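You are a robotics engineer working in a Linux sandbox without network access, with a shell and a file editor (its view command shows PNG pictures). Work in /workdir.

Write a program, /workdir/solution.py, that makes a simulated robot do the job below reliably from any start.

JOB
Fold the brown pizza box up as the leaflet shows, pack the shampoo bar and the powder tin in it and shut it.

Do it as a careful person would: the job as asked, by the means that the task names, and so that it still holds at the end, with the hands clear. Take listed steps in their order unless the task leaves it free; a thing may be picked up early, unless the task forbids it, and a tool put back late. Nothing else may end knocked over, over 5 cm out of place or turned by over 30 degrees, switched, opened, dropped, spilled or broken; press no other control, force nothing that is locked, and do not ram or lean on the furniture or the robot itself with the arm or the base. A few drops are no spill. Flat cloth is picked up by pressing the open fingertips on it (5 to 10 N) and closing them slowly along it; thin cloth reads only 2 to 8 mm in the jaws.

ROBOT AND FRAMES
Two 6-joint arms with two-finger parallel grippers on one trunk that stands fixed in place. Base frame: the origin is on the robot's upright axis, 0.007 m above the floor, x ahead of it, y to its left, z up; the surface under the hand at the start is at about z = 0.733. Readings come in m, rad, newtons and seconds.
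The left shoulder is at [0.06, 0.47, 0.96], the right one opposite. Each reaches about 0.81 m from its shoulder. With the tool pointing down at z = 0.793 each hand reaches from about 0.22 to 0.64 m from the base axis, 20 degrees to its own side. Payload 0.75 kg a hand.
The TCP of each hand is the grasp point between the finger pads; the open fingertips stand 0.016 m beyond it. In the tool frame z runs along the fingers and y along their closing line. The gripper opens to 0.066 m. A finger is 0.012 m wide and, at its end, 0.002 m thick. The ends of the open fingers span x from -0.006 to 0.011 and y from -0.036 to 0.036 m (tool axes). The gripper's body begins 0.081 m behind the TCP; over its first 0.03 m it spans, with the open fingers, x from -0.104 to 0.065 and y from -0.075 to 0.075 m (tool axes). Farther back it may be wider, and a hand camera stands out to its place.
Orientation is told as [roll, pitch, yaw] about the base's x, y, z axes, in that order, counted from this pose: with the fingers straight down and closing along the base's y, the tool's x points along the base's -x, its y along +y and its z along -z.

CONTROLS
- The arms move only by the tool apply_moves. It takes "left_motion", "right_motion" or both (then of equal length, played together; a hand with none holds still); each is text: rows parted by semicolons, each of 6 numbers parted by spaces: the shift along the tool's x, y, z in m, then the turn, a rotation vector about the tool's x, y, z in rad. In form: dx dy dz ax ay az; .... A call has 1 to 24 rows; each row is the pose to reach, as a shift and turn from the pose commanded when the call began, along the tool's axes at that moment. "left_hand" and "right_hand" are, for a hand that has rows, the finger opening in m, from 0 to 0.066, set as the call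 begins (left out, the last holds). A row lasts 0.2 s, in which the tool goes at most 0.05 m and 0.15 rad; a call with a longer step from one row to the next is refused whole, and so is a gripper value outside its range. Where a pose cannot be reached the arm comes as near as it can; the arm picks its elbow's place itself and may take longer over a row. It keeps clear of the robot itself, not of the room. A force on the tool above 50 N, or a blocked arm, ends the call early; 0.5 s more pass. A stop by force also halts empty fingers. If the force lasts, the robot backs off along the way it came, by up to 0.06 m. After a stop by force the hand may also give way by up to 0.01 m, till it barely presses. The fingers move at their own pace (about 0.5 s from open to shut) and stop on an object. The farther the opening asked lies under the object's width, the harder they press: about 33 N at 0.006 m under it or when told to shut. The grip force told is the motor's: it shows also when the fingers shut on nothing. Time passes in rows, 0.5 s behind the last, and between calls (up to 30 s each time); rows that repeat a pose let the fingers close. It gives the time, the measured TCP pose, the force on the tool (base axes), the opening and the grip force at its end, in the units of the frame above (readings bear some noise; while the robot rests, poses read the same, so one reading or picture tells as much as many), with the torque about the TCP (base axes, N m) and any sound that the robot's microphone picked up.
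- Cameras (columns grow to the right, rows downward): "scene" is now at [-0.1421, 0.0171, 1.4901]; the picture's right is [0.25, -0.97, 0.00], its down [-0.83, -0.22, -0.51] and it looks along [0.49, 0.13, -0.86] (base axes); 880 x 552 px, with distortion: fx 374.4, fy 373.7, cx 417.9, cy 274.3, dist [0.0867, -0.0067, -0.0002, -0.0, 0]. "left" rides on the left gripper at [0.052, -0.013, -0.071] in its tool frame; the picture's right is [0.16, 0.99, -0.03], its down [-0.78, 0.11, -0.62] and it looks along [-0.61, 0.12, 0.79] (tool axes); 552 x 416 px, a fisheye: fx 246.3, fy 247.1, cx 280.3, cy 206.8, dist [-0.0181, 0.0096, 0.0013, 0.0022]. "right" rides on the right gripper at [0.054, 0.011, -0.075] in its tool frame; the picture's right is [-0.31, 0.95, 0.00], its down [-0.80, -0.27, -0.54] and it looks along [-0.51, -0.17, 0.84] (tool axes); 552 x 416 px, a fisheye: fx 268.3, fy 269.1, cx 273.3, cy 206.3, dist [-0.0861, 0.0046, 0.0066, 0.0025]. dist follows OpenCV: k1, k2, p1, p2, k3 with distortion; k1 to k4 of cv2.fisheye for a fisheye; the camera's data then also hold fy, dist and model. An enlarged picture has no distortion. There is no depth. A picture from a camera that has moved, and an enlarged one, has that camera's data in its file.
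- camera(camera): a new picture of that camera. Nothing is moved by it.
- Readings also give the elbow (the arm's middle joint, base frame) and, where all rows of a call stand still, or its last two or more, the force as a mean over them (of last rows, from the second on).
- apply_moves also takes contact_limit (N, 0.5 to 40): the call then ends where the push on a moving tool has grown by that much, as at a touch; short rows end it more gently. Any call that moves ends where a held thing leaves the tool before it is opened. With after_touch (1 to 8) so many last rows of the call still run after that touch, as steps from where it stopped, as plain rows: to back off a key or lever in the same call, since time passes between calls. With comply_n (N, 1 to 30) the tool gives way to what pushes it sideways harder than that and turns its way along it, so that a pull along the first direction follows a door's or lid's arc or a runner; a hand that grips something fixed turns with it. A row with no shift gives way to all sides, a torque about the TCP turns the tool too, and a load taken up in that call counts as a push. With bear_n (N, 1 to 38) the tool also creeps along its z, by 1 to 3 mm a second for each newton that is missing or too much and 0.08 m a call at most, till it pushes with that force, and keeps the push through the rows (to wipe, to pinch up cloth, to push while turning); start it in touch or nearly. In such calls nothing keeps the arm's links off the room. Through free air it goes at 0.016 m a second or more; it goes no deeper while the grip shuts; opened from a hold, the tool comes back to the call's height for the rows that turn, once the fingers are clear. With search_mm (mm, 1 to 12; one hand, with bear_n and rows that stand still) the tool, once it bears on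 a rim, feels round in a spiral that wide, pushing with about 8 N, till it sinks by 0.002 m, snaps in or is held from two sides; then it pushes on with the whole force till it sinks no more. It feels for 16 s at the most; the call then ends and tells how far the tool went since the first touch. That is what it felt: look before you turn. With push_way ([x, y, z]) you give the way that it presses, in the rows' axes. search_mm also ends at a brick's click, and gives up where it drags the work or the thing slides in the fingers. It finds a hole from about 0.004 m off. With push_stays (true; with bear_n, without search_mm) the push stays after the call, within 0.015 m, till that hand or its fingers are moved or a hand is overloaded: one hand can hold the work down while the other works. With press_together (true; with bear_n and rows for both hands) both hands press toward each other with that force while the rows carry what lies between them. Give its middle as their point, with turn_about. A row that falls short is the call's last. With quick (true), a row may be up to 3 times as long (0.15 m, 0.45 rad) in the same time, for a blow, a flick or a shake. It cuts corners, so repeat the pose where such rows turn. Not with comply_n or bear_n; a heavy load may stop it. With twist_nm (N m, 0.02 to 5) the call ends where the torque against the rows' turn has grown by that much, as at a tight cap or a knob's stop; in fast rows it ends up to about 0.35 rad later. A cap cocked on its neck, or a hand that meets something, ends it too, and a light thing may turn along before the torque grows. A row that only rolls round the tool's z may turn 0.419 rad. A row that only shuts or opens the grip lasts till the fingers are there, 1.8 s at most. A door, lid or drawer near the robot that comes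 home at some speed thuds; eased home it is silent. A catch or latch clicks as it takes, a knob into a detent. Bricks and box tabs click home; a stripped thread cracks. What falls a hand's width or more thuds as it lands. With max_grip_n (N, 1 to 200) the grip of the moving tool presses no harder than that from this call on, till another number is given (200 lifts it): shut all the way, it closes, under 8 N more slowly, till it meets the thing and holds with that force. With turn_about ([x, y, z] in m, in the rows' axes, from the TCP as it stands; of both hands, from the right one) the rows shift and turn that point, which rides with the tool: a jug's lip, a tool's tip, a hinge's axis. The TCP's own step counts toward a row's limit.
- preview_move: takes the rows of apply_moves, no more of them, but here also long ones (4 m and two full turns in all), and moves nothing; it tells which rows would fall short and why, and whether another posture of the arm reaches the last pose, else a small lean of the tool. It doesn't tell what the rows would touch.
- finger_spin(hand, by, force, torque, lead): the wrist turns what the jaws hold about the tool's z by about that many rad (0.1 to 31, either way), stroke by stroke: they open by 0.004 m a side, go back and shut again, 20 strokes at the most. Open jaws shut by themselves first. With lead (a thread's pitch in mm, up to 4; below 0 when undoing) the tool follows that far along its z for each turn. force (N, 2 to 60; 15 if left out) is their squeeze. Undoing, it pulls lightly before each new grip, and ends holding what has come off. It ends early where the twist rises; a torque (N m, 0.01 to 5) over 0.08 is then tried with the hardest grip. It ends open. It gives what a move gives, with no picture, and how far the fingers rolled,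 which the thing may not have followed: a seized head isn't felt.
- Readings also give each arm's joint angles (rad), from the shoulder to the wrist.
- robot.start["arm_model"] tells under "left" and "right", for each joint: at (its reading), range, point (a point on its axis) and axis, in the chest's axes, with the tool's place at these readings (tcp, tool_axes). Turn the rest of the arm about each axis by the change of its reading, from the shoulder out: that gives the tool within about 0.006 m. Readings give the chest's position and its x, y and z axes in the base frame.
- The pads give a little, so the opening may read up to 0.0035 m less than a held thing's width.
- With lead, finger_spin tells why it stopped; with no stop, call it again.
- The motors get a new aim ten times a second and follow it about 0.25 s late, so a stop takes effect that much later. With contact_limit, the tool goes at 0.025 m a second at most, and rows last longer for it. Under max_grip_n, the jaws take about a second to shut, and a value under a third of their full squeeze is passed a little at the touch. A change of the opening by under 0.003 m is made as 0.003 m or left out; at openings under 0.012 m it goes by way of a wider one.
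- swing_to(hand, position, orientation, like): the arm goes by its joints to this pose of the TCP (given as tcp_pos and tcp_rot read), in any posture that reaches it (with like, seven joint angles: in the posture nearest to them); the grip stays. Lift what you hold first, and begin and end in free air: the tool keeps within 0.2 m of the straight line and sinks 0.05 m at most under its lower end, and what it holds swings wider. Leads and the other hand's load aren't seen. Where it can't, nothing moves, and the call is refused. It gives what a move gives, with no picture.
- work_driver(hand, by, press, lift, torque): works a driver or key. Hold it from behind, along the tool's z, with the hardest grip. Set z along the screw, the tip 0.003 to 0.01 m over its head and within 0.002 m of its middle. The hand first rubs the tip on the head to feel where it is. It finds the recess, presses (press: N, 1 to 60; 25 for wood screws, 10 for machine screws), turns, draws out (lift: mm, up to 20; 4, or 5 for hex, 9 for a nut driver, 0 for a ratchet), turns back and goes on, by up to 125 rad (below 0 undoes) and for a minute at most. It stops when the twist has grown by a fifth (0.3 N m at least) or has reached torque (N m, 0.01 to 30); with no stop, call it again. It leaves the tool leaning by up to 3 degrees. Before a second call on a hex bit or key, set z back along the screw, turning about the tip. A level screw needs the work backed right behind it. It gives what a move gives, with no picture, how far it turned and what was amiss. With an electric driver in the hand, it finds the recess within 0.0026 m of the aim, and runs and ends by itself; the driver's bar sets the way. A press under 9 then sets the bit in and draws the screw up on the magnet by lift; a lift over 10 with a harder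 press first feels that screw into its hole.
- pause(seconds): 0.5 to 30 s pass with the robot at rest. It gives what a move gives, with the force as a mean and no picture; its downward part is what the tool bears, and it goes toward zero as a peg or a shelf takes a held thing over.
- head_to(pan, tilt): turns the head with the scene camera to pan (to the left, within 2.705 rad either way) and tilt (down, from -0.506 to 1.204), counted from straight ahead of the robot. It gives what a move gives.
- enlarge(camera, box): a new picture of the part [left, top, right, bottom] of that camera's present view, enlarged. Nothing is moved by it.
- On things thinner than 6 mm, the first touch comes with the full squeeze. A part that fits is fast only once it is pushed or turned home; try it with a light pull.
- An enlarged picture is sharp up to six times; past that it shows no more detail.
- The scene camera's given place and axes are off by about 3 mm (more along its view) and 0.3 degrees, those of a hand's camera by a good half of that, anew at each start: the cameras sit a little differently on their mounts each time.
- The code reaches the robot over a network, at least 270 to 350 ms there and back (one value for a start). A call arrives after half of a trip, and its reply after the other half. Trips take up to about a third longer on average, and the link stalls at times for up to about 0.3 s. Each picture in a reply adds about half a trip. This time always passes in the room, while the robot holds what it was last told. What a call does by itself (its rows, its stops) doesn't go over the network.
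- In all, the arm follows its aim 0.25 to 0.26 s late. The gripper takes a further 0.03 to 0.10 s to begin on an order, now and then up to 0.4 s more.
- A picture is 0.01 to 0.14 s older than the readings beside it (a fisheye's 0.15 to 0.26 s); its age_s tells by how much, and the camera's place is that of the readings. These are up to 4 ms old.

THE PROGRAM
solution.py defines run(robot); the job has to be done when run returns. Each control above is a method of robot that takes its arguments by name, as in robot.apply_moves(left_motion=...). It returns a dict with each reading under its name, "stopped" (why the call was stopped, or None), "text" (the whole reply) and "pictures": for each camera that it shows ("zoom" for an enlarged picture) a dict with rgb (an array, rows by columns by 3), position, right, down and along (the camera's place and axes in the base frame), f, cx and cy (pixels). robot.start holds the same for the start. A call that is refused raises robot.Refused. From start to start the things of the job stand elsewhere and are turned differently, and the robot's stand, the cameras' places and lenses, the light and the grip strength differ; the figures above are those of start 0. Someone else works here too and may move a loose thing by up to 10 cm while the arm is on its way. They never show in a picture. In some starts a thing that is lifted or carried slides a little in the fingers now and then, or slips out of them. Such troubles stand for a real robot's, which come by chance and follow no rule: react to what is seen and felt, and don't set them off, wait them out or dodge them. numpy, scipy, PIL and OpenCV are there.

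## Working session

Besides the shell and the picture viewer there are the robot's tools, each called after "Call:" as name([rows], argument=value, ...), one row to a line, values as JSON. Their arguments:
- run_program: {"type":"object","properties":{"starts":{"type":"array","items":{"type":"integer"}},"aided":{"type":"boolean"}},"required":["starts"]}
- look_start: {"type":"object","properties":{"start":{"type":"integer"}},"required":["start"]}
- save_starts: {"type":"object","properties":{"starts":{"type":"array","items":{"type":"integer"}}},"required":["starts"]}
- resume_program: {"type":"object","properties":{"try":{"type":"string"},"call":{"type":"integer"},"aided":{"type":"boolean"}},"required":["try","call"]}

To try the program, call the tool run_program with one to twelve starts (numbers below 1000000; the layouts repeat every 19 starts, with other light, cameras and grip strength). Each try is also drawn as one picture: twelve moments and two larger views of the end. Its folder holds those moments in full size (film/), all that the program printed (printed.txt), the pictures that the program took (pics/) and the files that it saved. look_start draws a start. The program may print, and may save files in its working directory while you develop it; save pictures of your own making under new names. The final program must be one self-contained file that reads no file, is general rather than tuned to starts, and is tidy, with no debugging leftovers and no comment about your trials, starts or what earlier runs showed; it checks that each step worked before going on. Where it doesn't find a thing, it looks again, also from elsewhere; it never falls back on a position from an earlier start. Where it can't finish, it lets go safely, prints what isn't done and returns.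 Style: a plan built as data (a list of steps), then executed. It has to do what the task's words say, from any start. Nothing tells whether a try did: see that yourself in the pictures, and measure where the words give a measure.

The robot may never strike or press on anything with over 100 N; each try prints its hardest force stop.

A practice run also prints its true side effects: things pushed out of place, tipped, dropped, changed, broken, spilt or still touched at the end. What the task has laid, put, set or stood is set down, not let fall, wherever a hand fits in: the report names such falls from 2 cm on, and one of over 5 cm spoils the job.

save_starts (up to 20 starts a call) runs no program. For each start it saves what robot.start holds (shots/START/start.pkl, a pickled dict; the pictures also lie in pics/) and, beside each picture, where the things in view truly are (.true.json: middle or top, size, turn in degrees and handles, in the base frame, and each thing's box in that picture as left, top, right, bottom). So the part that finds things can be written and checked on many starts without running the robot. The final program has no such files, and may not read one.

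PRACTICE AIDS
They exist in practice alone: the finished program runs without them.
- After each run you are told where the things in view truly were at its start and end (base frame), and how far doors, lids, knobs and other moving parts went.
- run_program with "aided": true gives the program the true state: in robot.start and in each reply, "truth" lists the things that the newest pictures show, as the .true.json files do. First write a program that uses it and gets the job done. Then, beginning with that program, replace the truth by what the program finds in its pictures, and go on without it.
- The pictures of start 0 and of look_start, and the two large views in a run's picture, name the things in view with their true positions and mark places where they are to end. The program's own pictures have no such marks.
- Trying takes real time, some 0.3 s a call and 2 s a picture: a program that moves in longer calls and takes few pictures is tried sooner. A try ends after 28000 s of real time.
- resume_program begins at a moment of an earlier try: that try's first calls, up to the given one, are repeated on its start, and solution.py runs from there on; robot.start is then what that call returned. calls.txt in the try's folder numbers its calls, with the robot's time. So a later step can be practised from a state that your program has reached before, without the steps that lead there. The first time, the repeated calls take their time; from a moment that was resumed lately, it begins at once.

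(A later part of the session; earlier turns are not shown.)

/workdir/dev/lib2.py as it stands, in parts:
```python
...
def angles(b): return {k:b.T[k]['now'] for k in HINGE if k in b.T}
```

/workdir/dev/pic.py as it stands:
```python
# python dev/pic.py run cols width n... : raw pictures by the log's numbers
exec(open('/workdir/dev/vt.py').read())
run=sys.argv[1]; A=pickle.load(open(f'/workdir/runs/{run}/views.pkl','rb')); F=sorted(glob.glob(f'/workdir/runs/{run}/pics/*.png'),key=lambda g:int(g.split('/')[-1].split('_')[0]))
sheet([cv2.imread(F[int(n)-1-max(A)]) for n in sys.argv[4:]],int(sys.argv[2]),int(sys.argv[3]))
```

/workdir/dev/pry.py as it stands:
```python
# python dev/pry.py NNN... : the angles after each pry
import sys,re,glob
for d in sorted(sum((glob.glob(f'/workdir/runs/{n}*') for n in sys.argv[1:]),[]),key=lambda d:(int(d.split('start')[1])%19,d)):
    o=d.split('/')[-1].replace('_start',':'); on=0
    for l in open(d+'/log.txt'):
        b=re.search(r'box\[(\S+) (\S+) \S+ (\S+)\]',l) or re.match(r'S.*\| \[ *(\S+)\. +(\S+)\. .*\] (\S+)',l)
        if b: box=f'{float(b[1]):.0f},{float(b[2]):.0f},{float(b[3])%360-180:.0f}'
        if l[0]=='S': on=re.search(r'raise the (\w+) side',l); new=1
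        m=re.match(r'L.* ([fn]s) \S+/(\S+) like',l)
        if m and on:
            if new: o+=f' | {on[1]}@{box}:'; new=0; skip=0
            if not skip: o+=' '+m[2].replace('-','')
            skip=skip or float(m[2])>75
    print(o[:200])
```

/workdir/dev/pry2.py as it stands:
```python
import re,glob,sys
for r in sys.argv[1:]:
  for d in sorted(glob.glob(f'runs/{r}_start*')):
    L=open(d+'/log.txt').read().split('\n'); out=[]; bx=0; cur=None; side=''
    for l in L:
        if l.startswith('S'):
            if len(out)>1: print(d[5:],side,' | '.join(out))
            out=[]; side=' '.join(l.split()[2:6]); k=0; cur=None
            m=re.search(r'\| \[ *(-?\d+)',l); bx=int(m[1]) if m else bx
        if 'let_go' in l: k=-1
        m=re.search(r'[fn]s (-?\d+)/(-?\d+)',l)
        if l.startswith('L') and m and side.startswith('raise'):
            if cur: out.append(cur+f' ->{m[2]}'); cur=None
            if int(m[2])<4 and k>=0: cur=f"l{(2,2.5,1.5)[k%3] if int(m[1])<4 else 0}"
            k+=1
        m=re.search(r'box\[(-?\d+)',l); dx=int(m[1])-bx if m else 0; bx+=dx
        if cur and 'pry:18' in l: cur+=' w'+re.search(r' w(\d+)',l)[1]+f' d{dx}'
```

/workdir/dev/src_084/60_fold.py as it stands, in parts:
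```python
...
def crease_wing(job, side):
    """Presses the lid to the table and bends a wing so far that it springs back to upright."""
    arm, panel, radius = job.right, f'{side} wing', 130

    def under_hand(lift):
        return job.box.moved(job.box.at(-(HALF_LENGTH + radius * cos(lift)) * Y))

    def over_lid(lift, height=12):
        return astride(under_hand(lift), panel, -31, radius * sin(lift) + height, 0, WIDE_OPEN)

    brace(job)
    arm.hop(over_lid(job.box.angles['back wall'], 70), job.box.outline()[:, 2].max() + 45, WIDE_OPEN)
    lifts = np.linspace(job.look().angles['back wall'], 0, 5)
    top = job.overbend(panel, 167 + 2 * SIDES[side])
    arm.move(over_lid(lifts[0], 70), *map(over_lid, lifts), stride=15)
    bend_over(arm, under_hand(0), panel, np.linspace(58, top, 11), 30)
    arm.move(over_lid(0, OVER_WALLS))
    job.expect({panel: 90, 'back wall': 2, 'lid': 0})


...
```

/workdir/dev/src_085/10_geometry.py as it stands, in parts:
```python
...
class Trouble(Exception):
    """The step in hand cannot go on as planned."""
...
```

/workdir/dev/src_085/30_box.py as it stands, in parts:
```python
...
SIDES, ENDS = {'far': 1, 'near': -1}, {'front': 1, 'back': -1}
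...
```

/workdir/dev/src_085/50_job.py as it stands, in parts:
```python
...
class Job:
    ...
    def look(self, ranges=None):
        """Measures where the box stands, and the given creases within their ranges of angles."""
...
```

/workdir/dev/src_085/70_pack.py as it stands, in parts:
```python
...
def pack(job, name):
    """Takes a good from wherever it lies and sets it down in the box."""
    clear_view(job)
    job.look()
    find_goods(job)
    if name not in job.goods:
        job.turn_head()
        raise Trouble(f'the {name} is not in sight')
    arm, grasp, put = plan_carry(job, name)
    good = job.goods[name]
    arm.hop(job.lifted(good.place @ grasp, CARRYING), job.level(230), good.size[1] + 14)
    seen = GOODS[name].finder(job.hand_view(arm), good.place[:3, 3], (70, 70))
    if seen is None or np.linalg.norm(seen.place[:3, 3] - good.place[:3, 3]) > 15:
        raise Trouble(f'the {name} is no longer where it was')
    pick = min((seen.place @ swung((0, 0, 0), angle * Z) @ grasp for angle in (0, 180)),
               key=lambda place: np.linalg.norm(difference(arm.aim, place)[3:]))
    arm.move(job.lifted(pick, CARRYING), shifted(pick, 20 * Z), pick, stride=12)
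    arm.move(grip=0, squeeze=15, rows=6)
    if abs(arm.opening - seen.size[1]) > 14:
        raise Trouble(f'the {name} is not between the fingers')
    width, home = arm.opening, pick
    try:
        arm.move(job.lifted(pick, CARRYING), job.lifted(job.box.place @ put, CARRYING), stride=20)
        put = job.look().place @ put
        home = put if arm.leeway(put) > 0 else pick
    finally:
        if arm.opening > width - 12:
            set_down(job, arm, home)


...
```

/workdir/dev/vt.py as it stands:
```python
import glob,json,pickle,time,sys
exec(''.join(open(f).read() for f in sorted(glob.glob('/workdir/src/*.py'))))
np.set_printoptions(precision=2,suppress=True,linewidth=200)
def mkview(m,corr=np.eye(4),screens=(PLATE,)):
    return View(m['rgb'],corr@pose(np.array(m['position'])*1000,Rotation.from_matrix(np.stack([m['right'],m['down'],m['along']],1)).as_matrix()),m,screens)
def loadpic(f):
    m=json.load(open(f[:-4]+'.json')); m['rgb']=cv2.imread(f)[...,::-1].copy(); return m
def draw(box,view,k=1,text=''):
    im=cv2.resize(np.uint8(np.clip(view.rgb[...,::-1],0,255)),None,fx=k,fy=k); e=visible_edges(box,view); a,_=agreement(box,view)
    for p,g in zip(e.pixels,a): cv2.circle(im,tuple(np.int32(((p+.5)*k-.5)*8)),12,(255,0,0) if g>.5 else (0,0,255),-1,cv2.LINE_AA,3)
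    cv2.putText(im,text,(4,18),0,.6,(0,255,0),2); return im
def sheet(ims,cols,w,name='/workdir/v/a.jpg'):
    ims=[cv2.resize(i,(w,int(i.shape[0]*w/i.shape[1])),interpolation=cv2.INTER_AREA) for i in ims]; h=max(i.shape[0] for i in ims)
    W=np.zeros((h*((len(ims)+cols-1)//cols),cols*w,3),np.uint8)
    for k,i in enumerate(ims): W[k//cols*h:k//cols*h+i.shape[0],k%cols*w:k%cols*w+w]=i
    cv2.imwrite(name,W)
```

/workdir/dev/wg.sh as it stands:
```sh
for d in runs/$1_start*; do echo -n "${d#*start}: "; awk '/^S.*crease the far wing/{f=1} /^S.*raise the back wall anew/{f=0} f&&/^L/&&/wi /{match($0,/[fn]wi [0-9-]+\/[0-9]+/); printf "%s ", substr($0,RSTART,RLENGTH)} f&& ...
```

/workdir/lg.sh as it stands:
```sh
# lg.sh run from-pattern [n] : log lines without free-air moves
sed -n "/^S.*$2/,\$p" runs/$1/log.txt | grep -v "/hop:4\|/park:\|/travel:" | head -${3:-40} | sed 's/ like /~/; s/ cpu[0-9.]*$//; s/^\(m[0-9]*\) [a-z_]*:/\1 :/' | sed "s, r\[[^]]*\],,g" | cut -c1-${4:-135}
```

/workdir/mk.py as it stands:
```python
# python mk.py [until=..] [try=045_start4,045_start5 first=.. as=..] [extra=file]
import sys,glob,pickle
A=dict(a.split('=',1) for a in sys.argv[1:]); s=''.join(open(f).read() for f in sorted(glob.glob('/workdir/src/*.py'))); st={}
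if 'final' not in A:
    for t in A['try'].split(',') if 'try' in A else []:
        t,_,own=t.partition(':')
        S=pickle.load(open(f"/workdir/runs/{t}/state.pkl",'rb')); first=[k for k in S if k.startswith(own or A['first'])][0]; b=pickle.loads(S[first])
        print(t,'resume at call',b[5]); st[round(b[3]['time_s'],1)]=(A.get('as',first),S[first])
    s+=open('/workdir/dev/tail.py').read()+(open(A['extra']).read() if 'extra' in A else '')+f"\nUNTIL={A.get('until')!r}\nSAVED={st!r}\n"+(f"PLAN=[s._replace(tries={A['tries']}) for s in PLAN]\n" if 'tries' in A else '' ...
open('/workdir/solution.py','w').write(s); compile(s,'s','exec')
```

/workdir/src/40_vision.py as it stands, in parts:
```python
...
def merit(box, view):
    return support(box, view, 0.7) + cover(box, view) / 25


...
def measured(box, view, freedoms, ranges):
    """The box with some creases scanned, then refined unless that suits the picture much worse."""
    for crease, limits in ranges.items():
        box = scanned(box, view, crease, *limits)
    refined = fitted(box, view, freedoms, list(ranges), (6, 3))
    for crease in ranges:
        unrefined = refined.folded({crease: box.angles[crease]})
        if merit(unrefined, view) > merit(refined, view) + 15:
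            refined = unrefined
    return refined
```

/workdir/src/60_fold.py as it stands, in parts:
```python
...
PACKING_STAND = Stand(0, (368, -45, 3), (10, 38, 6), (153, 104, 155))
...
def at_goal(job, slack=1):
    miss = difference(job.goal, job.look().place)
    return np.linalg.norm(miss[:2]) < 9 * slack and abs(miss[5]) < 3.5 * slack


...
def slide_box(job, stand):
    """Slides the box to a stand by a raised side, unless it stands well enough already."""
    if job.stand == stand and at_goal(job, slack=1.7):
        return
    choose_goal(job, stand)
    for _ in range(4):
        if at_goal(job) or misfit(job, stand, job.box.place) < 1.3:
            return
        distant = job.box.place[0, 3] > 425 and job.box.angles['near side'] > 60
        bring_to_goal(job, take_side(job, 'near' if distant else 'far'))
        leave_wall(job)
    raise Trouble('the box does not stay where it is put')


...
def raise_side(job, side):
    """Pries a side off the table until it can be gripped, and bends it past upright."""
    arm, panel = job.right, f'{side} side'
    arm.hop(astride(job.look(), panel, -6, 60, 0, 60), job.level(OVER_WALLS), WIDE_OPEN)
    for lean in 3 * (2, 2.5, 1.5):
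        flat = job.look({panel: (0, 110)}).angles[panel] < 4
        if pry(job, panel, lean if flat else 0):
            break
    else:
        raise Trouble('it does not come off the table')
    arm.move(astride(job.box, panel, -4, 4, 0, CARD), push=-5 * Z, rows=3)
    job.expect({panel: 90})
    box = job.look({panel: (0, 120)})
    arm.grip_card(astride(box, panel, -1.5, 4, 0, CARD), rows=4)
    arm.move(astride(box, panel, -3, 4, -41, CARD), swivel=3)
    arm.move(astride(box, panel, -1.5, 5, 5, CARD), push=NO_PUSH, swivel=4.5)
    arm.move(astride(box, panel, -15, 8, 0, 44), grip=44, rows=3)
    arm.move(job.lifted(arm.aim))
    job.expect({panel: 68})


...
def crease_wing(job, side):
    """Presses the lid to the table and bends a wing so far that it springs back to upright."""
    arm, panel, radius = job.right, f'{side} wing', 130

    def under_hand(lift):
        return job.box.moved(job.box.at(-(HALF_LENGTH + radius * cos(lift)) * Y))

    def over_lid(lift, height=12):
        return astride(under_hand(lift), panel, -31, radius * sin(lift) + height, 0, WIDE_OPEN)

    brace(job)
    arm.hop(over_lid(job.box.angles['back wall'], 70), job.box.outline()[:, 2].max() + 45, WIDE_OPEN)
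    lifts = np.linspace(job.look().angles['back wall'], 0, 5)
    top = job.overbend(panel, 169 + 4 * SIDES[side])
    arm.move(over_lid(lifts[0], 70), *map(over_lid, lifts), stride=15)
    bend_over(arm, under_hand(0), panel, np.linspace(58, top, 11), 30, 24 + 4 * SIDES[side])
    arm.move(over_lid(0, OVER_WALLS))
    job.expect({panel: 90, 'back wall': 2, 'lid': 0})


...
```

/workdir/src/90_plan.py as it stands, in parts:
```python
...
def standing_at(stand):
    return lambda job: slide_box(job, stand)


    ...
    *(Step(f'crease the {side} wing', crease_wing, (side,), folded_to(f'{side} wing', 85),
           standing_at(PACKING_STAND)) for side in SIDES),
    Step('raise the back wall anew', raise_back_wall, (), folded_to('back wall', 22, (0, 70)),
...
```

```bash
cd /workdir && sh dev/wg.sh 088; sh lg.sh 088_start47 "crease the far wing" 200 150 | grep "bend_over" | cut -d' ' -f2- | sed 's/:[0-9]*\/bend_over//' | sed -n '2,18p;38,54p'
```

```text
47: fwi 85/88 (159); fwi 90/94 (162); nwi 92/93 (167); 
:16 r [70.6 -209.1 3.9] e[-1.4 -2.5 -0.9] w65.3 F[2 -1 18] flap=0
:20 r [67.7 -209.1 3.7] e[0.3 0 -0.9] w56.8 F[8 5 26] fwi=61
:20 r [63.8 -208.9 3.8] e[-0 0.2 -0.6] w49.3 F[10 7 14] fwi=73
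:20 r [58.5 -209.7 5.7] e[-3 -0.6 -0.9] w44.7 F[10 7 14] fwi=84
:20 r [55.4 -210.6 10 ] e[-4.1 -1.5 -0.5] w44.4 F[8 7 15] fwi=94
:20 r [52.4 -210.4 12 ] e[-3.9 -1.3 -0.4] w38.9 F[5 6 17] fwi=106
:20 r [50.7 -210.8 11.7] e[-2.2 -1.7 -0.2] w32.5 F[6 4 17] fwi=117
:20 r [49.7 -210.9 10.9] e[-1.4 -1.8 0 ] w28.7 F[6 3 14] fwi=124
:20 r [48.8 -210.8 9.8] e[-0.5 -1.7 -0 ] w24.6 F[8 5 14] fwi=134
:20 r [47.4 -210.8 8.7] e[0.2 -1.7 0.1] w19.4 F[9 4 12] fwi=146
:20 r [44.9 -211.8 7 ] e[0.3 -2.7 -0.1] w13.0 F[9 4 13] fwi=159
:20 r [44.9 -211.7 9 ] e[3.9 -2.6 4 ] w10.1 F[8 3 17] fwi=155
:23 r [44.9 -212.2 9.3] e[1 -3.1 2.6] w12.2 F[0 0 3] fwi=147 box[374 -11 745 -177]
:23 r [46.3 -212.3 10.4] e[-2.3 -3.2 1 ] w23.5 F[-2 -1 1] fwi=121
:23 r [48.3 -212.5 11.8] e[-3.7 -3.4 0.4] w30.4 F[-3 -3 2] fwi=109
:23 r [53.5 -212.2 11.3] e[-4.1 -3.1 -0.5] w41.2 F[-8 -4 16] fwi=90
:23 r [57.7 -212.5 4.5] e[-3.9 -3.4 -0.8] w46.4 F[-8 -5 16] fwi=88
:24 r [72.4 -206.2 7.3] e[1.8 -0.1 -0.7] w60.0 F[-6 -4 2] flap=-4
:15 r [-70.7 -206.3 6.1] e[1.3 0.3 1.4] w65.8 F[-4 -3 4]
:16 r [-69.8 -206.1 5 ] e[2.1 0.5 0.2] w65.5 F[-1 -1 20] flap=0
:20 r [-68.1 -206.1 4.9] e[-1.4 0.1 0.3] w57.1 F[-7 -4 24] nwi=63
:20 r [-65.4 -205.9 4.6] e[-2.1 0.2 0.2] w49.9 F[-7 -4 25] nwi=73
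:20 r [-63.1 -205.8 5.5] e[-2.3 0.4 -0.3] w45.2 F[-8 -6 24] nwi=83
:20 r [-61.4 -206.1 9.7] e[-2.1 -0 -0.3] w44.1 F[-12 -9 30] nwi=94
:20 r [-58.4 -205.9 11.7] e[-1.9 0.2 -0.3] w39.4 F[-11 -8 24] nwi=106
:20 r [-55.5 -205.8 11.7] e[-2.1 0.3 -0.7] w33.6 F[-13 -9 26] nwi=119
:20 r [-53.7 -206 10.9] e[-2.6 0.1 -0.3] w29.3 F[-13 -8 23] nwi=129
:20 r [-52.1 -205.7 9.9] e[-2.7 0.4 -0.4] w25.2 F[-13 -8 21] nwi=139
:20 r [-50.3 -205.7 8.6] e[-2.6 0.4 -0.7] w20.6 F[-13 -9 26] nwi=150
:20 r [-48.5 -205.5 7.7] e[-2.9 0.6 -0.4] w16.2 F[-12 -8 23] nwi=159
:20 r [-46.7 -205.3 6.1] e[-3.8 0.9 -0.4] w10.4 F[-14 -8 25] nwi=167
:23 r [-45.8 -203.3 7.3] e[-0.5 2.8 -0.5] w15.4 F[1 -1 10] nwi=162
:23 r [-45.7 -202.2 9.7] e[3.2 3.9 -0.3] w24.9 F[3 1 9] nwi=145 box[373 -7 745 -178]
:23 r [-47.2 -202.3 11.3] e[4.7 3.9 -0.4] w31.6 F[4 3 8] nwi=130
```

```bash
cd /workdir && python - <<'E'
import sys; sys.path.insert(0,'/workdir'); from ed import *
rep("169 + 4 * SIDES[side]","167 + 2 * SIDES[side]",1)
rep("standing_at(PACKING_STAND)) for side in SIDES)","standing_at(PACKING_STAND), tries=6) for side in SIDES)",1)
rep("merit(refined, view) + 15","merit(refined, view) + 20",1)
rep('''    for lean in 3 * (2, 2.5, 1.5):
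        flat = job.look({panel: (0, 110)}).angles[panel] < 4
''','''    for lean in (2, 3, 3.7, 2.5, 1.5, 3.3, 1, 4.3, 2, 2.5, 3):
        flat = job.look({panel: (0, 110)}).angles[panel] < 8
''',1)
E
python mk.py until="crease the near side" try=087_start40,087_start47,087_start41,087_start58 "first=raise the near side"; sh lg.sh 087_start54 "pack the tin" 40 150 | cut -d' ' -f2- ; sh lg.sh 087_start74 "pack the tin" 8 150 | cut -d' ' -f2- 
```

```text
087_start40 resume at call 175
087_start47 resume at call 191
087_start41 resume at call 182
087_start58 resume at call 158
t1314 pack the tin | [365. -47. 751.] -177.0 top=92 fs=90 ns=90 ffe=90 nfe=90 fbe=83 nbe=83 fw=89 roll=90 bw=25 lid=5 fwi=93 nwi=93 flap=58
pic133 err[ 3.7  3.7 -0. ] ~0.94
:10/hop:5 l [48.6 307.7 70.8] e[-1.6 -0.4 0.8] w66.0 F[-4 4 0]
:16 l [54.9 307.3 9.9] e[1.7 -0.7 0.9] w66.0 F[1 -2 2]
:17 l [54.1 307.8 8.5] e[1 -0.2 -0.5] w53.8 F[0 -1 2]
:22 l [54.6 302.6 69.7] e[21.6 317.6 -0.3] w16.1 F[0 0 0] STOP stopped in row 5 (left hand): the held thing left the tool; the commanded pose is 
:22/renew_push:4 r [-93.2 -452.9 274.6] e[-1.1 -2.3 2.8] w34.1 F[4 -1 2]
:22 l [31 -12.7 66.6] e[-2 2.3 -3.4] w0.0 F[-6 11 1]
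pic139 err[ 3.6  3.4 -0.1] ~0.93
:1/clear_view:4 l [32.3 -14.8 227.3] e[-0.7 -0.1 -2.7] w0.0 F[-7 14 -4]
:1/clear_view:5 l [-44.4 548.6 270.3] e[-3.4 0.2 -1.6] w0.0 F[-5 -1 -4]
pic140 err[ 3.7  3.6 -0.1] ~0.94
pic144 err[ 3.7  3.7 -0.1] ~0.94
:10/hop:5 l [46.4 324.9 69.2] e[-1.6 0.6 -0.8] w66.0 F[-5 3 0]
:16 l [50.4 323.7 11.1] e[1.5 -0.6 2.1] w66.0 F[3 -1 3]
:17 l [50.2 323.6 10.2] e[1.3 -0.7 1.2] w55.4 F[3 0 2]
:22 l [32.5 -32.1 65.1] e[-0.5 1.9 -4.9] w52.8 F[-6 11 0]
pic150 err[ 3.6  3.8 -0. ] ~0.94
:27/set_down:1 l [33.1 -32.6 65.3] e[0.1 1.4 -4.7] w52.8 F[-2 4 1]
:27/set_down:2 l [34.9 -34.1 13.7] e[1.9 -0.1 4.7] w53.0 F[-6 10 8]
:27/set_down:3 l [34.8 -34.3 13.4] e[1.8 -0.3 4.4] w53.0 F[-2 4 11]
:27/set_down:4 l [33.6 -33.8 6.5] e[0.6 0.2 -2.5] w62.2 F[-2 6 -2]
:27/set_down:5 l [33.6 -32.7 73.1] e[0.6 1.3 -6.9] w62.2 F[1 0 -4]
:1/clear_view:4 l [33.8 -35.9 225.4] e[0.8 -1.9 -4.6] w62.2 F[-5 9 -2]
:1/clear_view:5 l [-39.8 546.4 272.3] e[0.3 -1.6 0.5] w62.2 F[-1 -1 -3]
pic151 err[ 3.8  3.2 -0.1] ~0.92
t1398 crease the lid | [365. -47. 751.] -177.0 top=92 fs=90 ns=90 ffe=90 nfe=90 fbe=83 nbe=83 fw=89 roll=90 bw=25 lid=5 fwi=93 nwi=93 flap=58
pic155 err[ 3.7  3.5 -0.1] ~0.93
:9/brace:3 l [-1.7 69 77 ] e[-1.7 3 1 ] w66.0 F[-4 5 4]
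:9/brace:3 l [-1 68.2 72.6] e[-1 2.2 -3.4] w66.0 F[-3 4 2]
:9/brace:3 l [-0 67.4 73.5] e[-0 1.4 -2.5] w66.0 F[-4 5 2]
pic156 err[ 3.7  3.2 -0.2] ~0.92
:9/brace:3 l [0.2 65.2 52.4] e[0.2 -0.8 1.4] w66.0 F[-3 2 4]
:9/brace:3 l [0.2 64.8 50 ] e[0.2 -1.2 -1 ] w66.0 F[0 -1 20]
:11/behind_lid:4 r [-40 -320.4 249 ] e[-0 -0.4 -1 ] w34.1 F[1 0 3]
:11/behind_lid:8 r [1.3 -316.2 58.3] e[1.3 -106.4 0.8] w60.0 F[-4 2 4]
:11/behind_lid:8 r [1.2 -210.2 58.3] e[1.2 -0.4 0.8] w60.0 F[6 0 -5]
:11/behind_lid:9 r [0.5 -210.3 56.5] e[0.5 -0.5 -1 ] w60.0 F[-5 -1 3] box[365 -46 751 -177]
pic157 err[ 3.8  2.3 -0.1] ~0.92
:13 r [0.2 1.3 96.4] e[0.2 -4.5 -0.5] w60.0 F[-5 -7 1] bw=90 lid=60
t1287 pack the tin | [ 377. -126.  737.] -177.0 top=91 fs=89 ns=89 ffe=90 nfe=90 fbe=82 nbe=82 fw=89 roll=90 bw=25 lid=6 fwi=97 nwi=93 flap=58
pic134 err[-7.4 -0.9 -0.3] ~0.74
:10/hop:5 r [103.2 176 69.5] e[-0.5 -2.3 -0.5] w65.5 F[-6 -10 2]
:16 r [106.5 185.3 14.3] e[1.5 1.1 5.3] w65.5 F[-7 -10 5]
:17 r [108.7 188.2 16.1] e[3.6 3.9 7.1] w0.9 F[-3 -3 2]
:19/ease_off:2 r [107.1 187.1 16 ] e[2 2.9 4 ] w0.9 F[8 11 -3]
:19/open_wide:1 r [106.6 187.1 15.7] e[1.6 2.9 3.7] w66.0 F[7 10 -4]
:19/draw_back:1 r [85.7 167 80.2] e[1.9 2.1 2.2] w66.0 F[6 9 -2]
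```

```bash
cd /workdir && sh lg.sh 087_start74 "pack the tin" 34 150 | cut -d' ' -f2- | sed -n '12,24p'; python dev/pic.py 087_start74 4 440 134 137 138 139 140 143 148 149
```

```text
:19/settle:4 l [-41.5 629.7 281.6] e[-1.2 -1.8 -5.8] w66.0 F[-4 0 -4]
pic140 err[-7.4 -0.9 -0.3] ~0.74
pic144 err[-7.4 -0.9 -0.3] ~0.73
:10/hop:5 r [76.2 150.1 63.7] e[1.5 -5.5 -6.3] w66.0 F[-8 -8 2]
:16 r [75 162.1 9.8] e[1.2 1.5 0.8] w66.0 F[-6 -5 2]
:17 r [76.5 163.2 10 ] e[2.7 2.6 1 ] w54.7 F[-2 -2 2]
:22 r [-32.1 -12.8 68.5] e[0.9 2.2 -1.5] w54.5 F[8 6 -4]
pic150 err[-7.6 -0.9 -0.3] ~0.73
:27/set_down:1 r [-32.5 -13.7 68.3] e[0.5 1.3 -1.7] w54.5 F[7 7 -4]
:27/set_down:2 r [-33.4 -14 10.4] e[-0.4 1 1.4] w54.5 F[-4 -5 7]
:27/set_down:3 r [-33 -13.5 10.1] e[0 1.5 1.1] w54.5 F[0 -1 6]
:27/set_down:4 r [-32.1 -12.4 9.7] e[0.9 2.6 0.7] w63.7 F[-6 -5 0]
:27/set_down:5 r [-32.8 -13.4 77.9] e[0.2 1.6 -2.1] w63.7 F[0 0 -4]
```

View /workdir/v/a.jpg

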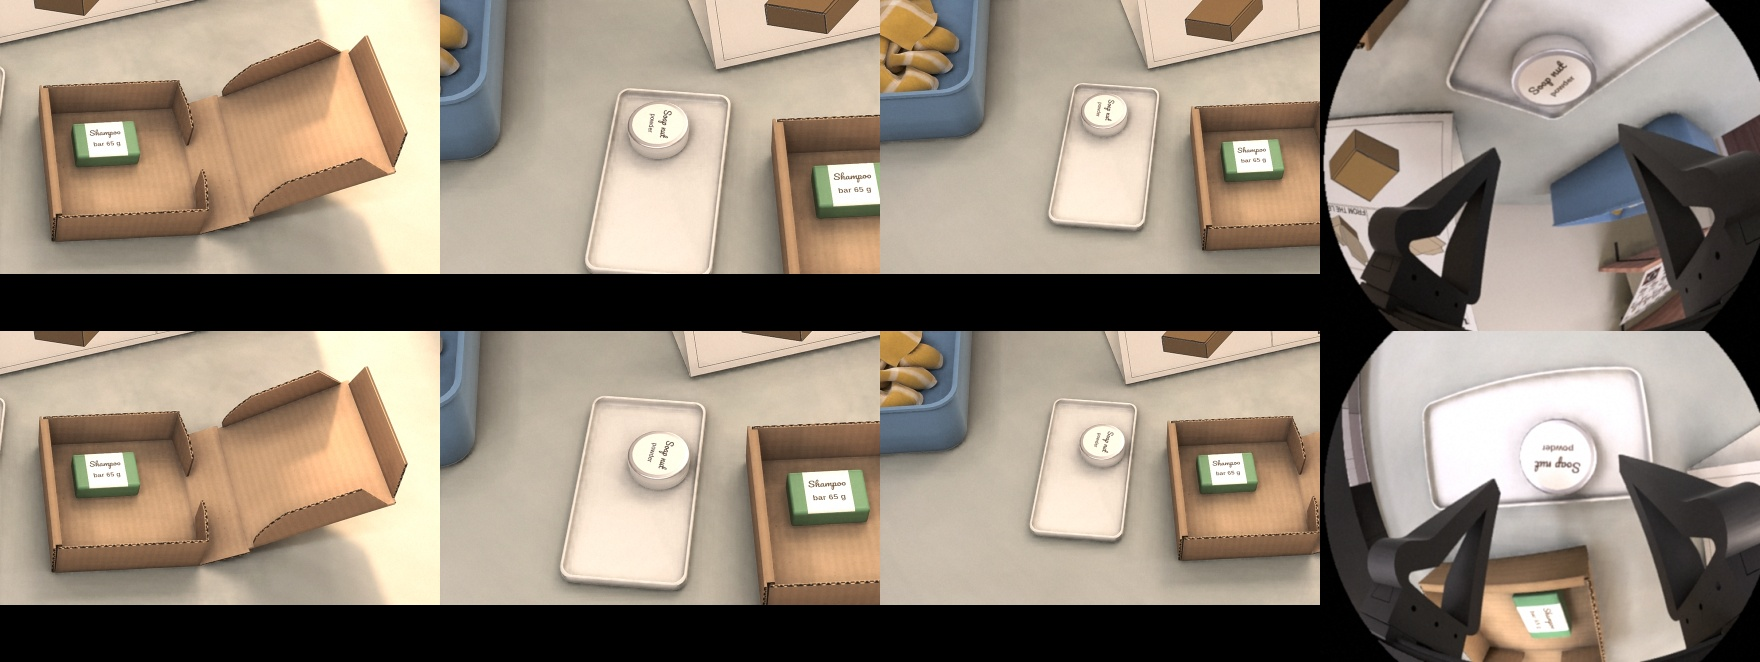

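Call:
resume_program(try="087_start40", call=175, aided=true)

```text
start 40: the program ran to its end; ended at 620 s after 155 calls; force stops 0; side effects: none; picture: runs/089_start40/film.png
truly, at the start (base frame, m): brown pizza box middle [0.41, -0.067, 0.741], turned 177.0 degrees; shampoo bar middle [0.423, 0.24, 0.754], turned 81.0 degrees; brown pizza box inside top [0.41, -0.069, 0.742], turned 177.0 degrees; powder tin middle [0.528, 0.192, 0.752], turned -56.0 degrees; brown pizza box right side middle [0.304, -0.061, 0.741], turned to -0.0 degrees (shut 90.0, open 0.0); goods tray middle [0.478, 0.224, 0.745], turned -106.0 degrees; brown pizza box right front ear middle [0.31, 0.041, 0.741], turned to -0.0 degrees (shut 90.0, open 0.0); brown pizza box right back ear middle [0.299, -0.161, 0.741], turned to 0.0 degrees (shut 90.0, open 0.0); brown pizza box front wall middle [0.416, 0.034, 0.741], turned to -0.0 degrees (shut 90.0, open 0.0); brown pizza box back wall middle [0.404, -0.167, 0.741], turned to -0.0 degrees (shut 90.0, open 0.0); laundry tub middle [0.564, 0.444, 0.783], turned -90.0 degrees; brown pizza box wall top middle [0.417, 0.061, 0.741], turned to -0.0 degrees (shut 90.0, open 0.0); brown pizza box inner wall middle [0.419, 0.088, 0.741], turned to 0.0 degrees (shut 90.0, open 0.0); brown pizza box right lid wing middle [0.304, -0.26, 0.741], turned to 0.0 degrees (shut 90.0, open 0.0); checked towel middle [0.588, 0.465, 0.766], its own corners [[0.5, 0.453, 0.744], [0.562, 0.376, 0.755], [0.712, 0.522, 0.809], [0.506, 0.431, 0.802]], 18% lying open; brown pizza box left side middle [0.515, -0.073, 0.741], turned to -0.0 degrees (shut 90.0, open 0.0)
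truly, at the end (base frame, m): brown pizza box middle [0.378, -0.238, 0.741], turned -179.0 degrees; shampoo bar middle [0.423, 0.24, 0.754], turned 81.0 degrees; brown pizza box inside top [0.378, -0.24, 0.742], turned -179.0 degrees; powder tin middle [0.528, 0.192, 0.752], turned -56.0 degrees; brown pizza box right lid wing middle [0.285, -0.438, 0.741], turned to 0.1 degrees (shut 90.0, open 0.0); brown pizza box lid flap middle [0.381, -0.525, 0.741], turned to 0.1 degrees (shut 90.0, open 0.0); brown pizza box lid middle [0.38, -0.434, 0.741], turned to 0.0 degrees (shut 90.0, open 0.0); brown pizza box right back ear middle [0.273, -0.339, 0.741], turned to 0.2 degrees (shut 90.0, open 0.0); brown pizza box back wall middle [0.379, -0.339, 0.741], turned to -0.0 degrees (shut 90.0, open 0.0); brown pizza box left lid wing middle [0.475, -0.436, 0.741], turned to 0.3 degrees (shut 90.0, open 0.0); brown pizza box left back ear middle [0.468, -0.337, 0.764], turned to -9.4 degrees (shut 90.0, open 0.0); laundry tub middle [0.564, 0.444, 0.783], turned -90.0 degrees; brown pizza box right side middle [0.272, -0.239, 0.741], turned to 0.8 degrees (shut 90.0, open 0.0); checked towel middle [0.588, 0.465, 0.766], its own corners [[0.5, 0.453, 0.744], [0.562, 0.376, 0.755], [0.712, 0.522, 0.809], [0.506, 0.431, 0.802]], 18% lying open; brown pizza box left side middle [0.462, -0.237, 0.765], turned to 81.9 degrees (shut 90.0, open 0.0); goods tray middle [0.478, 0.224, 0.745], turned -106.0 degrees
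truly, parts that move: brown pizza box right side turns from 90 (shut) to 0 (open) degrees: -0 at the start, -0 to 1.4 on the way, 0.8 at the end; brown pizza box right front ear turns from 90 (shut) to 0 (open) degrees: -0 at the start, -0 to 1.3 on the way, 0.4 at the end; brown pizza box right back ear turns from 90 (shut) to 0 (open) degrees: 0 at the start, 0 to 0.2 on the way, 0.2 at the end; brown pizza box front wall turns from 90 (shut) to 0 (open) degrees: -0 at the start, -0 to 0.8 on the way, 0.2 at the end; brown pizza box back wall turns from 90 (shut) to 0 (open) degrees: -0 at the start, -2.8 to 0.4 on the way, -0 at the end; brown pizza box wall top turns from 90 (shut) to 0 (open) degrees: -0 at the start, -0 to -0 on the way, -0 at the end; brown pizza box inner wall turns from 90 (shut) to 0 (open) degrees: 0 at the start, 0 to 0 on the way, 0 at the end; brown pizza box right lid wing turns from 90 (shut) to 0 (open) degrees: 0 at the start, 0 to 0.1 on the way, 0.1 at the end
Trying to raise the near side: the right hand did not get where it was sent.
Trying to raise the near side: the box does not stay where it is put.
Trying to raise the near side: the box does not stay where it is put.
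Trying to raise the near side: the box does not stay where it is put.
Not done: raise the near side; crease the near side; fold the far front ear in; fold the far back ear in; fold the near front ear in; fold the near back ear in; raise the front wall; roll and lock the front wall; raise the back wall; fold the near wing; fold the far wing; crease the far wing; crease the near wing; raise the back wall anew; fold the flap; see that the front wall holds; pack the bar; pack the tin; crease the lid; shut the lid.
```

Call:
resume_program(try="087_start41", call=182, aided=true)

```text
start 41: the program ran to its end; ended at 478 s after 60 calls; force stops 0; side effects: none; picture: runs/090_start41/film.png
truly, at the start (base frame, m): brown pizza box middle [0.338, -0.251, 0.735], turned 169.0 degrees; shampoo bar middle [0.469, 0.029, 0.747], turned -21.0 degrees; brown pizza box inside top [0.338, -0.253, 0.736], turned 169.0 degrees; powder tin middle [0.381, -0.008, 0.746], turned -105.0 degrees; goods tray middle [0.431, 0.026, 0.739], turned 106.0 degrees; brown pizza box back wall middle [0.319, -0.35, 0.735], turned to -0.0 degrees (shut 90.0, open 0.0); brown pizza box left back ear middle [0.423, -0.37, 0.735], turned to 0.0 degrees (shut 90.0, open 0.0); brown pizza box left side middle [0.442, -0.272, 0.735], turned to -0.0 degrees (shut 90.0, open 0.0); brown pizza box inner wall middle [0.368, -0.099, 0.735], turned to 0.0 degrees (shut 90.0, open 0.0); brown pizza box right back ear middle [0.216, -0.329, 0.735], turned to 0.0 degrees (shut 90.0, open 0.0); brown pizza box right side middle [0.235, -0.231, 0.735], turned to -0.0 degrees (shut 90.0, open 0.0); brown pizza box lid middle [0.301, -0.444, 0.735], turned to 0.0 degrees (shut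 90.0, open 0.0); brown pizza box front wall middle [0.358, -0.152, 0.735], turned to -0.0 degrees (shut 90.0, open 0.0); brown pizza box wall top middle [0.363, -0.126, 0.735], turned to -0.0 degrees (shut 90.0, open 0.0); brown pizza box left lid wing middle [0.394, -0.465, 0.735], turned to 0.0 degrees (shut 90.0, open 0.0); brown pizza box left front ear middle [0.462, -0.171, 0.735], turned to -0.0 degrees (shut 90.0, open 0.0)
truly, at the end (base frame, m): brown pizza box middle [0.39, -0.247, 0.735], turned -175.0 degrees; shampoo bar middle [0.469, 0.029, 0.747], turned -21.0 degrees; brown pizza box inside top [0.39, -0.249, 0.736], turned -175.0 degrees; powder tin middle [0.381, -0.008, 0.746], turned -105.0 degrees; brown pizza box right side middle [0.3, -0.254, 0.757], turned to 69.3 degrees (shut 90.0, open 0.0); brown pizza box right back ear middle [0.308, -0.354, 0.757], turned to -0.6 degrees (shut 90.0, open 0.0); brown pizza box right front ear middle [0.293, -0.152, 0.757], turned to 0.5 degrees (shut 90.0, open 0.0); brown pizza box front wall middle [0.382, -0.146, 0.735], turned to 0.3 degrees (shut 90.0, open 0.0); brown pizza box back wall middle [0.398, -0.347, 0.735], turned to -0.0 degrees (shut 90.0, open 0.0); brown pizza box wall top middle [0.38, -0.119, 0.735], turned to -0.0 degrees (shut 90.0, open 0.0); brown pizza box left side middle [0.477, -0.24, 0.758], turned to 76.8 degrees (shut 90.0, open 0.0); brown pizza box inner wall middle [0.378, -0.092, 0.735], turned to 0.0 degrees (shut 90.0, open 0.0); brown pizza box left back ear middle [0.489, -0.339, 0.757], turned to -8.1 degrees (shut 90.0, open 0.0); brown pizza box left front ear middle [0.473, -0.138, 0.757], turned to -8.1 degrees (shut 90.0, open 0.0); brown pizza box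 right lid wing middle [0.311, -0.453, 0.735], turned to 0.4 degrees (shut 90.0, open 0.0); brown pizza box lid middle [0.406, -0.443, 0.735], turned to 0.0 degrees (shut 90.0, open 0.0)
truly, parts that move: brown pizza box back wall turns from 90 (shut) to 0 (open) degrees: -0 at the start, -2.8 to 0.4 on the way, -0 at the end; brown pizza box left back ear turns from 90 (shut) to 0 (open) degrees: 0 at the start, -23.8 to 3.6 on the way, -8.1 at the end; brown pizza box left side turns from 90 (shut) to 0 (open) degrees: -0 at the start, -0 to 145.1 on the way, 76.8 at the end; brown pizza box inner wall turns from 90 (shut) to 0 (open) degrees: 0 at the start, 0 to 0 on the way, 0 at the end; brown pizza box right back ear turns from 90 (shut) to 0 (open) degrees: 0 at the start, -3.3 to 0.4 on the way, -0.6 at the end; brown pizza box right side turns from 90 (shut) to 0 (open) degrees: -0 at the start, -0.1 to 124.6 on the way, 69.3 at the end; brown pizza box lid turns from 90 (shut) to 0 (open) degrees: 0 at the start, -0.5 to 0.9 on the way, 0 at the end; brown pizza box front wall turns from 90 (shut) to 0 (open) degrees: -0 at the start, -0 to 0.9 on the way, 0.3 at the end
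```

```bash
cd /workdir && python dev/pry2.py 089 090; python dev/pry.py 089 090; grep -n "let_go" runs/089_start40/log.txt | head -1; n=$(grep -n "let_go" runs/089_start40/log.txt | head -1 | cut -d: -f1); sed -n "$((n-18)),$((n+36))p" runs/089_start40/log.txt | cut -d' ' -f2- | sed 's/raise_side:[0-9]*\///; s/<lambda>:0\///' | cut -c1-170
```

```text
089:40 | near@386,-185,1: 1 1 1
090:41 | near@366,-257,7: 1 16 27 34 89
4:m188 let_go:19/ease_off:2 r [91.7 12.1 236.6] e[-0.7 3.4 -0.5] r[0 -0.3 0.6] w59.9 F[-1 -2 -4]sed: invalid option -- '1'
Usage: sed [OPTION]... {script-only-if-no-other-script} [input-file]...

  -n, --quiet, --silent
                 suppress automatic printing of pattern space
      --debug
                 annotate program execution
  -e script, --expression=script
                 add the script to the commands to be executed
  -f script-file, --file=script-file
                 add the contents of script-file to the commands to be executed
  --follow-symlinks
                 follow symlinks when processing in place
  -i[SUFFIX], --in-place[=SUFFIX]
                 edit files in place (makes backup if SUFFIX supplied)
  -l N, --line-length=N
                 specify the desired line-wrap length for the 'l' command
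  --posix
                 disable all GNU extensions.
  -E, -r, --regexp-extended
                 use extended regular expressions in the script
                 (for portability use POSIX -E).
  -s, --separate
                 consider files as separate rather than as a single,
                 continuous long stream.
      --sandbox
                 operate in sandbox mode (disable e/r/w commands).
  -u, --unbuffered
                 load minimal amounts of data from the input files and flush
                 the output buffers more often
  -z, --null-data
                 separate lines by NUL characters
      --help     display this help and exit
      --version  output version information and exit

If no -e, --expression, -f, or --file option is given, then the first
non-option argument is taken as the sed script to interpret.  All
remaining arguments are names of input files; if no input files are
specified, then the standard input is read.

GNU sed home page: <https://www.gnu.org/software/sed/>.
General help using GNU software: <https://www.gnu.org/gethelp/>.
```

```bash
cd /workdir && head -42 runs/089_start40/log.txt | sed 's/raise_side:[0-9]*\///; s/<lambda>:0\///' | cut -c1-170; grep -n "^S" runs/087_start40/log.txt | sed -n 4,7p | cut -c1-100; sh lg.sh 087_start40 "raise the near side" 4 150; sed -n '170,190p' runs/087_start40/calls.txt | cut -c1-100
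```

```text
S183 t366 raise the near side | [ 386. -185.  741.] -179.0 top=0 fs=82 ns=1 ffe=-9 fbe=-9
L186 pic4 err[-4.4 -3.5 -0.2]  like 0.90 cpu1.1
m187 slide_box:4 r [92.4 8.8 234 ] e[22.8 62.3 4 ] r[-1.7 -2.5 -0.4] w59.9 F[-2 -3 -3] fs=82 ffe=-9 fbe=-9 box[386 -185 741 -179]
m188 let_go:19/ease_off:2 r [91.7 12.1 236.6] e[-0.7 3.4 -0.5] r[0 -0.3 0.6] w59.9 F[-1 -2 -4]
m189 let_go:19/open_wide:1 r [91.9 12.3 237.4] e[-0.5 3.6 0.2] r[0 -0.4 0.6] w65.9 F[-4 -2 -3]
m190 let_go:19/draw_back:1 r [90.4 14.7 321.1] e[0.4 2.2 9.2] r[0.9 -1.1 0.6] w65.9 F[-10 -8 -6]
m191 let_go:19/rise:1 r [90.5 14.8 321.4] e[0.5 2.3 9.5] r[0.8 -1.1 0.6] w65.9 F[-11 -9 -6]
m192 let_go:19/unwind:8 r [-85.4 -308.1 290.1] e[0.4 0.3 2.8] r[1.8 -2 0.6] w65.9 F[5 0 3]
m193 let_go:19/settle:4 r [-85.2 -307.2 285.6] e[0.6 1.1 -1.7] r[1.7 -0.9 0.7] w65.9 F[-4 -1 -4]
m194 let_go:19/settle:4 l [-70.2 701 286 ] e[2.1 9.5 -1.3] r[3.9 0.7 -0.9] w65.9 F[-5 0 -3]
L195 pic5 err[-4.4 -3.6 -0.2] ns -0/1 like 0.90 cpu0.7
L196 pic6 err[-4.4 -3.6 -0.2]  like 0.90 cpu0.2
L197 pic7 err[-4.4 -3.6 -0.2]  like 0.90 cpu0.2
L199 pic9 err[-4.4 -3.6 -0.2]  like 0.90 cpu0.2
m200 slide_box:9 r [83.4 -38.5 65.7] e[-5.1 -3.5 -2.3] r[-0.8 0.7 0.3] w49.8 F[-7 -4 2]
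m201 slide_box:9 r [88.8 -36.8 68.3] e[0.3 -1.8 0.3] r[-0.6 -0.1 0.3] w49.8 F[-7 -4 0]
L202 pic10 err[-4.4 -3.6 -0.2]  like 0.90 cpu0.2
m203 slide_box:9 r [88.3 -33.8 13.6] e[-0.2 1.2 0.6] r[0.1 0.1 -0.2] w49.8 F[1 1 2]
m204 slide_box:9 r [82.8 -35 13.5] e[1.3 0 0.5] r[0.2 0.2 -0.2] w2.0 F[8 4 -4] fs=87 box[389 -177 742 174]
m205 slide_box:9 r [74.5 -87.5 15.2] e[0.9 0.3 2.2] r[0.4 -0.1 -0.5] w2.0 F[7 3 -4] box[377 -238 743 -180]
m206 slide_box:10 r [82.6 -34.9 15.3] e[1.1 0.1 2.3] r[0.4 -0.3 -0.3] w44.0 F[6 3 -4] fs=82 box[377 -238 741 -180]
m207 slide_box:10 r [81.6 -35.3 81 ] e[0.1 -0.3 1 ] r[0.4 -0.2 -0.1] w44.0 F[-1 0 -4]
L208 pic11 err[-4.6 -4.   0.2]  like 0.89 cpu0.2
m209 slide_box:9 r [89.5 -34.2 69.3] e[1 0.8 1.3] r[0.5 -0.3 -0.3] w49.8 F[1 1 2]
m210 slide_box:9 r [86.4 -35.2 66.6] e[-2.1 -0.2 -1.4] r[0.3 0.2 -0.3] w49.8 F[-6 -4 2]
L211 pic12 err[-4.6 -4.1  0.2]  like 0.88 cpu0.2
m212 slide_box:9 r [90.5 -34.3 15.4] e[2 0.7 2.4] r[0.1 -0 -0.3] w49.8 F[2 1 2]
m213 slide_box:9 r [85.7 -33.9 15.7] e[4.2 1.1 2.7] r[0.2 -0.3 -0 ] w2.0 F[8 3 -4] fs=88 box[383 -229 741 173]
m214 slide_box:9 r [85.7 -31.5 15.3] e[1.9 2.1 2.3] r[0.1 -0.3 0.1] w2.0 F[-6 -4 2] box[378 -237 741 -179]
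m215 slide_box:10 r [84.1 -33.5 15.1] e[2.6 1.5 2.1] r[-0.1 -0.3 0.3] w43.8 F[-4 -3 0] fs=82
m216 slide_box:10 r [83.3 -33.4 82.6] e[1.8 1.6 2.6] r[-0.1 -0.2 0.4] w43.8 F[0 0 -4]
L217 pic13 err[-5.1 -3.1 -0.1]  like 0.89 cpu0.1
m218 slide_box:9 r [91.7 -33.7 70.5] e[3.2 1.3 2.5] r[0.2 -0.5 0.1] w49.8 F[2 2 2]
m219 slide_box:9 r [89.4 -35.5 68.8] e[0.9 -0.5 0.8] r[-0.2 -0.1 0.1] w49.8 F[-7 -3 1]
L220 pic14 err[-5.  -3.1 -0.1]  like 0.88 cpu0.1
m221 slide_box:9 r [87.8 -34.8 13.5] e[-0.7 0.2 0.5] r[-0.2 0.4 -0.4] w49.8 F[-2 -1 3]
m222 slide_box:9 r [83.6 -33.3 15 ] e[2.1 1.7 2 ] r[0.2 -0 -0.3] w2.0 F[7 3 -3] fs=88 box[382 -226 742 174]
m223 slide_box:9 r [85.3 -34.4 15 ] e[2.5 2.2 2 ] r[0.4 -0.4 -0.2] w2.0 F[7 4 -4] box[378 -237 742 -180]
m224 slide_box:10 r [83.6 -34.3 15 ] e[2.1 0.7 2 ] r[0.1 -0.3 -0 ] w44.2 F[1 2 -3] fs=82
m225 slide_box:10 r [83.1 -33.9 80.6] e[1.6 1.1 0.6] r[0.1 -0.3 0 ] w44.2 F[-2 0 -4]
L226 pic15 err[-4.1 -3.2  0.5]  like 0.89 cpu0.1
m227 slide_box:9 r [88.4 -35.3 68.7] e[-0.1 -0.3 0.7] r[0.1 0.3 -0.1] w50.3 F[-2 -1 2]
112:S135 t298 crease the far side | [361. -73. 741.] 161.0 top=-0 fs=62 ns=1
152:S175 t366 raise the near side | [ 386. -185.  741.] -179.0 top=0 fs=82 ns=1 ffe=-9 fbe=-9
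311:S334 t660 crease the near side | [ 396. -182.  741.] -177.0 top=-0 fs=81 ns=62 ffe=-6 fbe=-9
334:S356 t694 fold the far front ear in | [ 404. -180.  741.] -177.0 top=-0 fs=81 ns=75 ffe=-6 fbe=-
S175 t366 raise the near side | [ 386. -185.  741.] -179.0 top=0 fs=82 ns=1 ffe=-9 fbe=-9
L176 pic42 err[-1.6  1.5 -0.3] ~0.97
L177 pic43 err[-1.5  1.5 -0.3] ~0.97
m179 :3/hop:5 r [-108.2 -0.4 58 ] e[-2.7 -0.4 -2 ] w65.9 F[-4 -5 1]
170 359.6 s apply_moves
171 361.4 s apply_moves
172 362.9 s apply_moves
173 364.2 s apply_moves
174 365.8 s apply_moves
175 366.1 s enlarge
176 367.5 s enlarge
177 368.2 s enlarge
178 370.8 s apply_moves
179 372.8 s apply_moves
180 373.4 s enlarge
181 376.8 s apply_moves
182 377.8 s apply_moves
183 379.3 s apply_moves
184 380.9 s apply_moves
185 383.2 s apply_moves
186 384.4 s apply_moves
187 385.9 s apply_moves
188 392.1 s apply_moves
189 393.8 s apply_moves
190 395.1 s apply_moves
```

```bash
cd /workdir && python - <<'E'
import sys; sys.path.insert(0,'/workdir'); from ed import *
rep('''    for _ in range(4):
        if at_goal(job) or misfit''','''    for slack in (1, 1, 1.4, 2, 3):
        if at_goal(job, slack) or misfit''',1)
rep('''        put = job.look().place @ put
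''','''        if arm.opening < width - 12:
            raise Trouble(f'the {name} has slipped out of the fingers')
        put = job.look().place @ put
''',1)
E
python mk.py until="crease the near side" try=087_start40 "first=raise the near side"
```

```text
087_start40 resume at call 175
```

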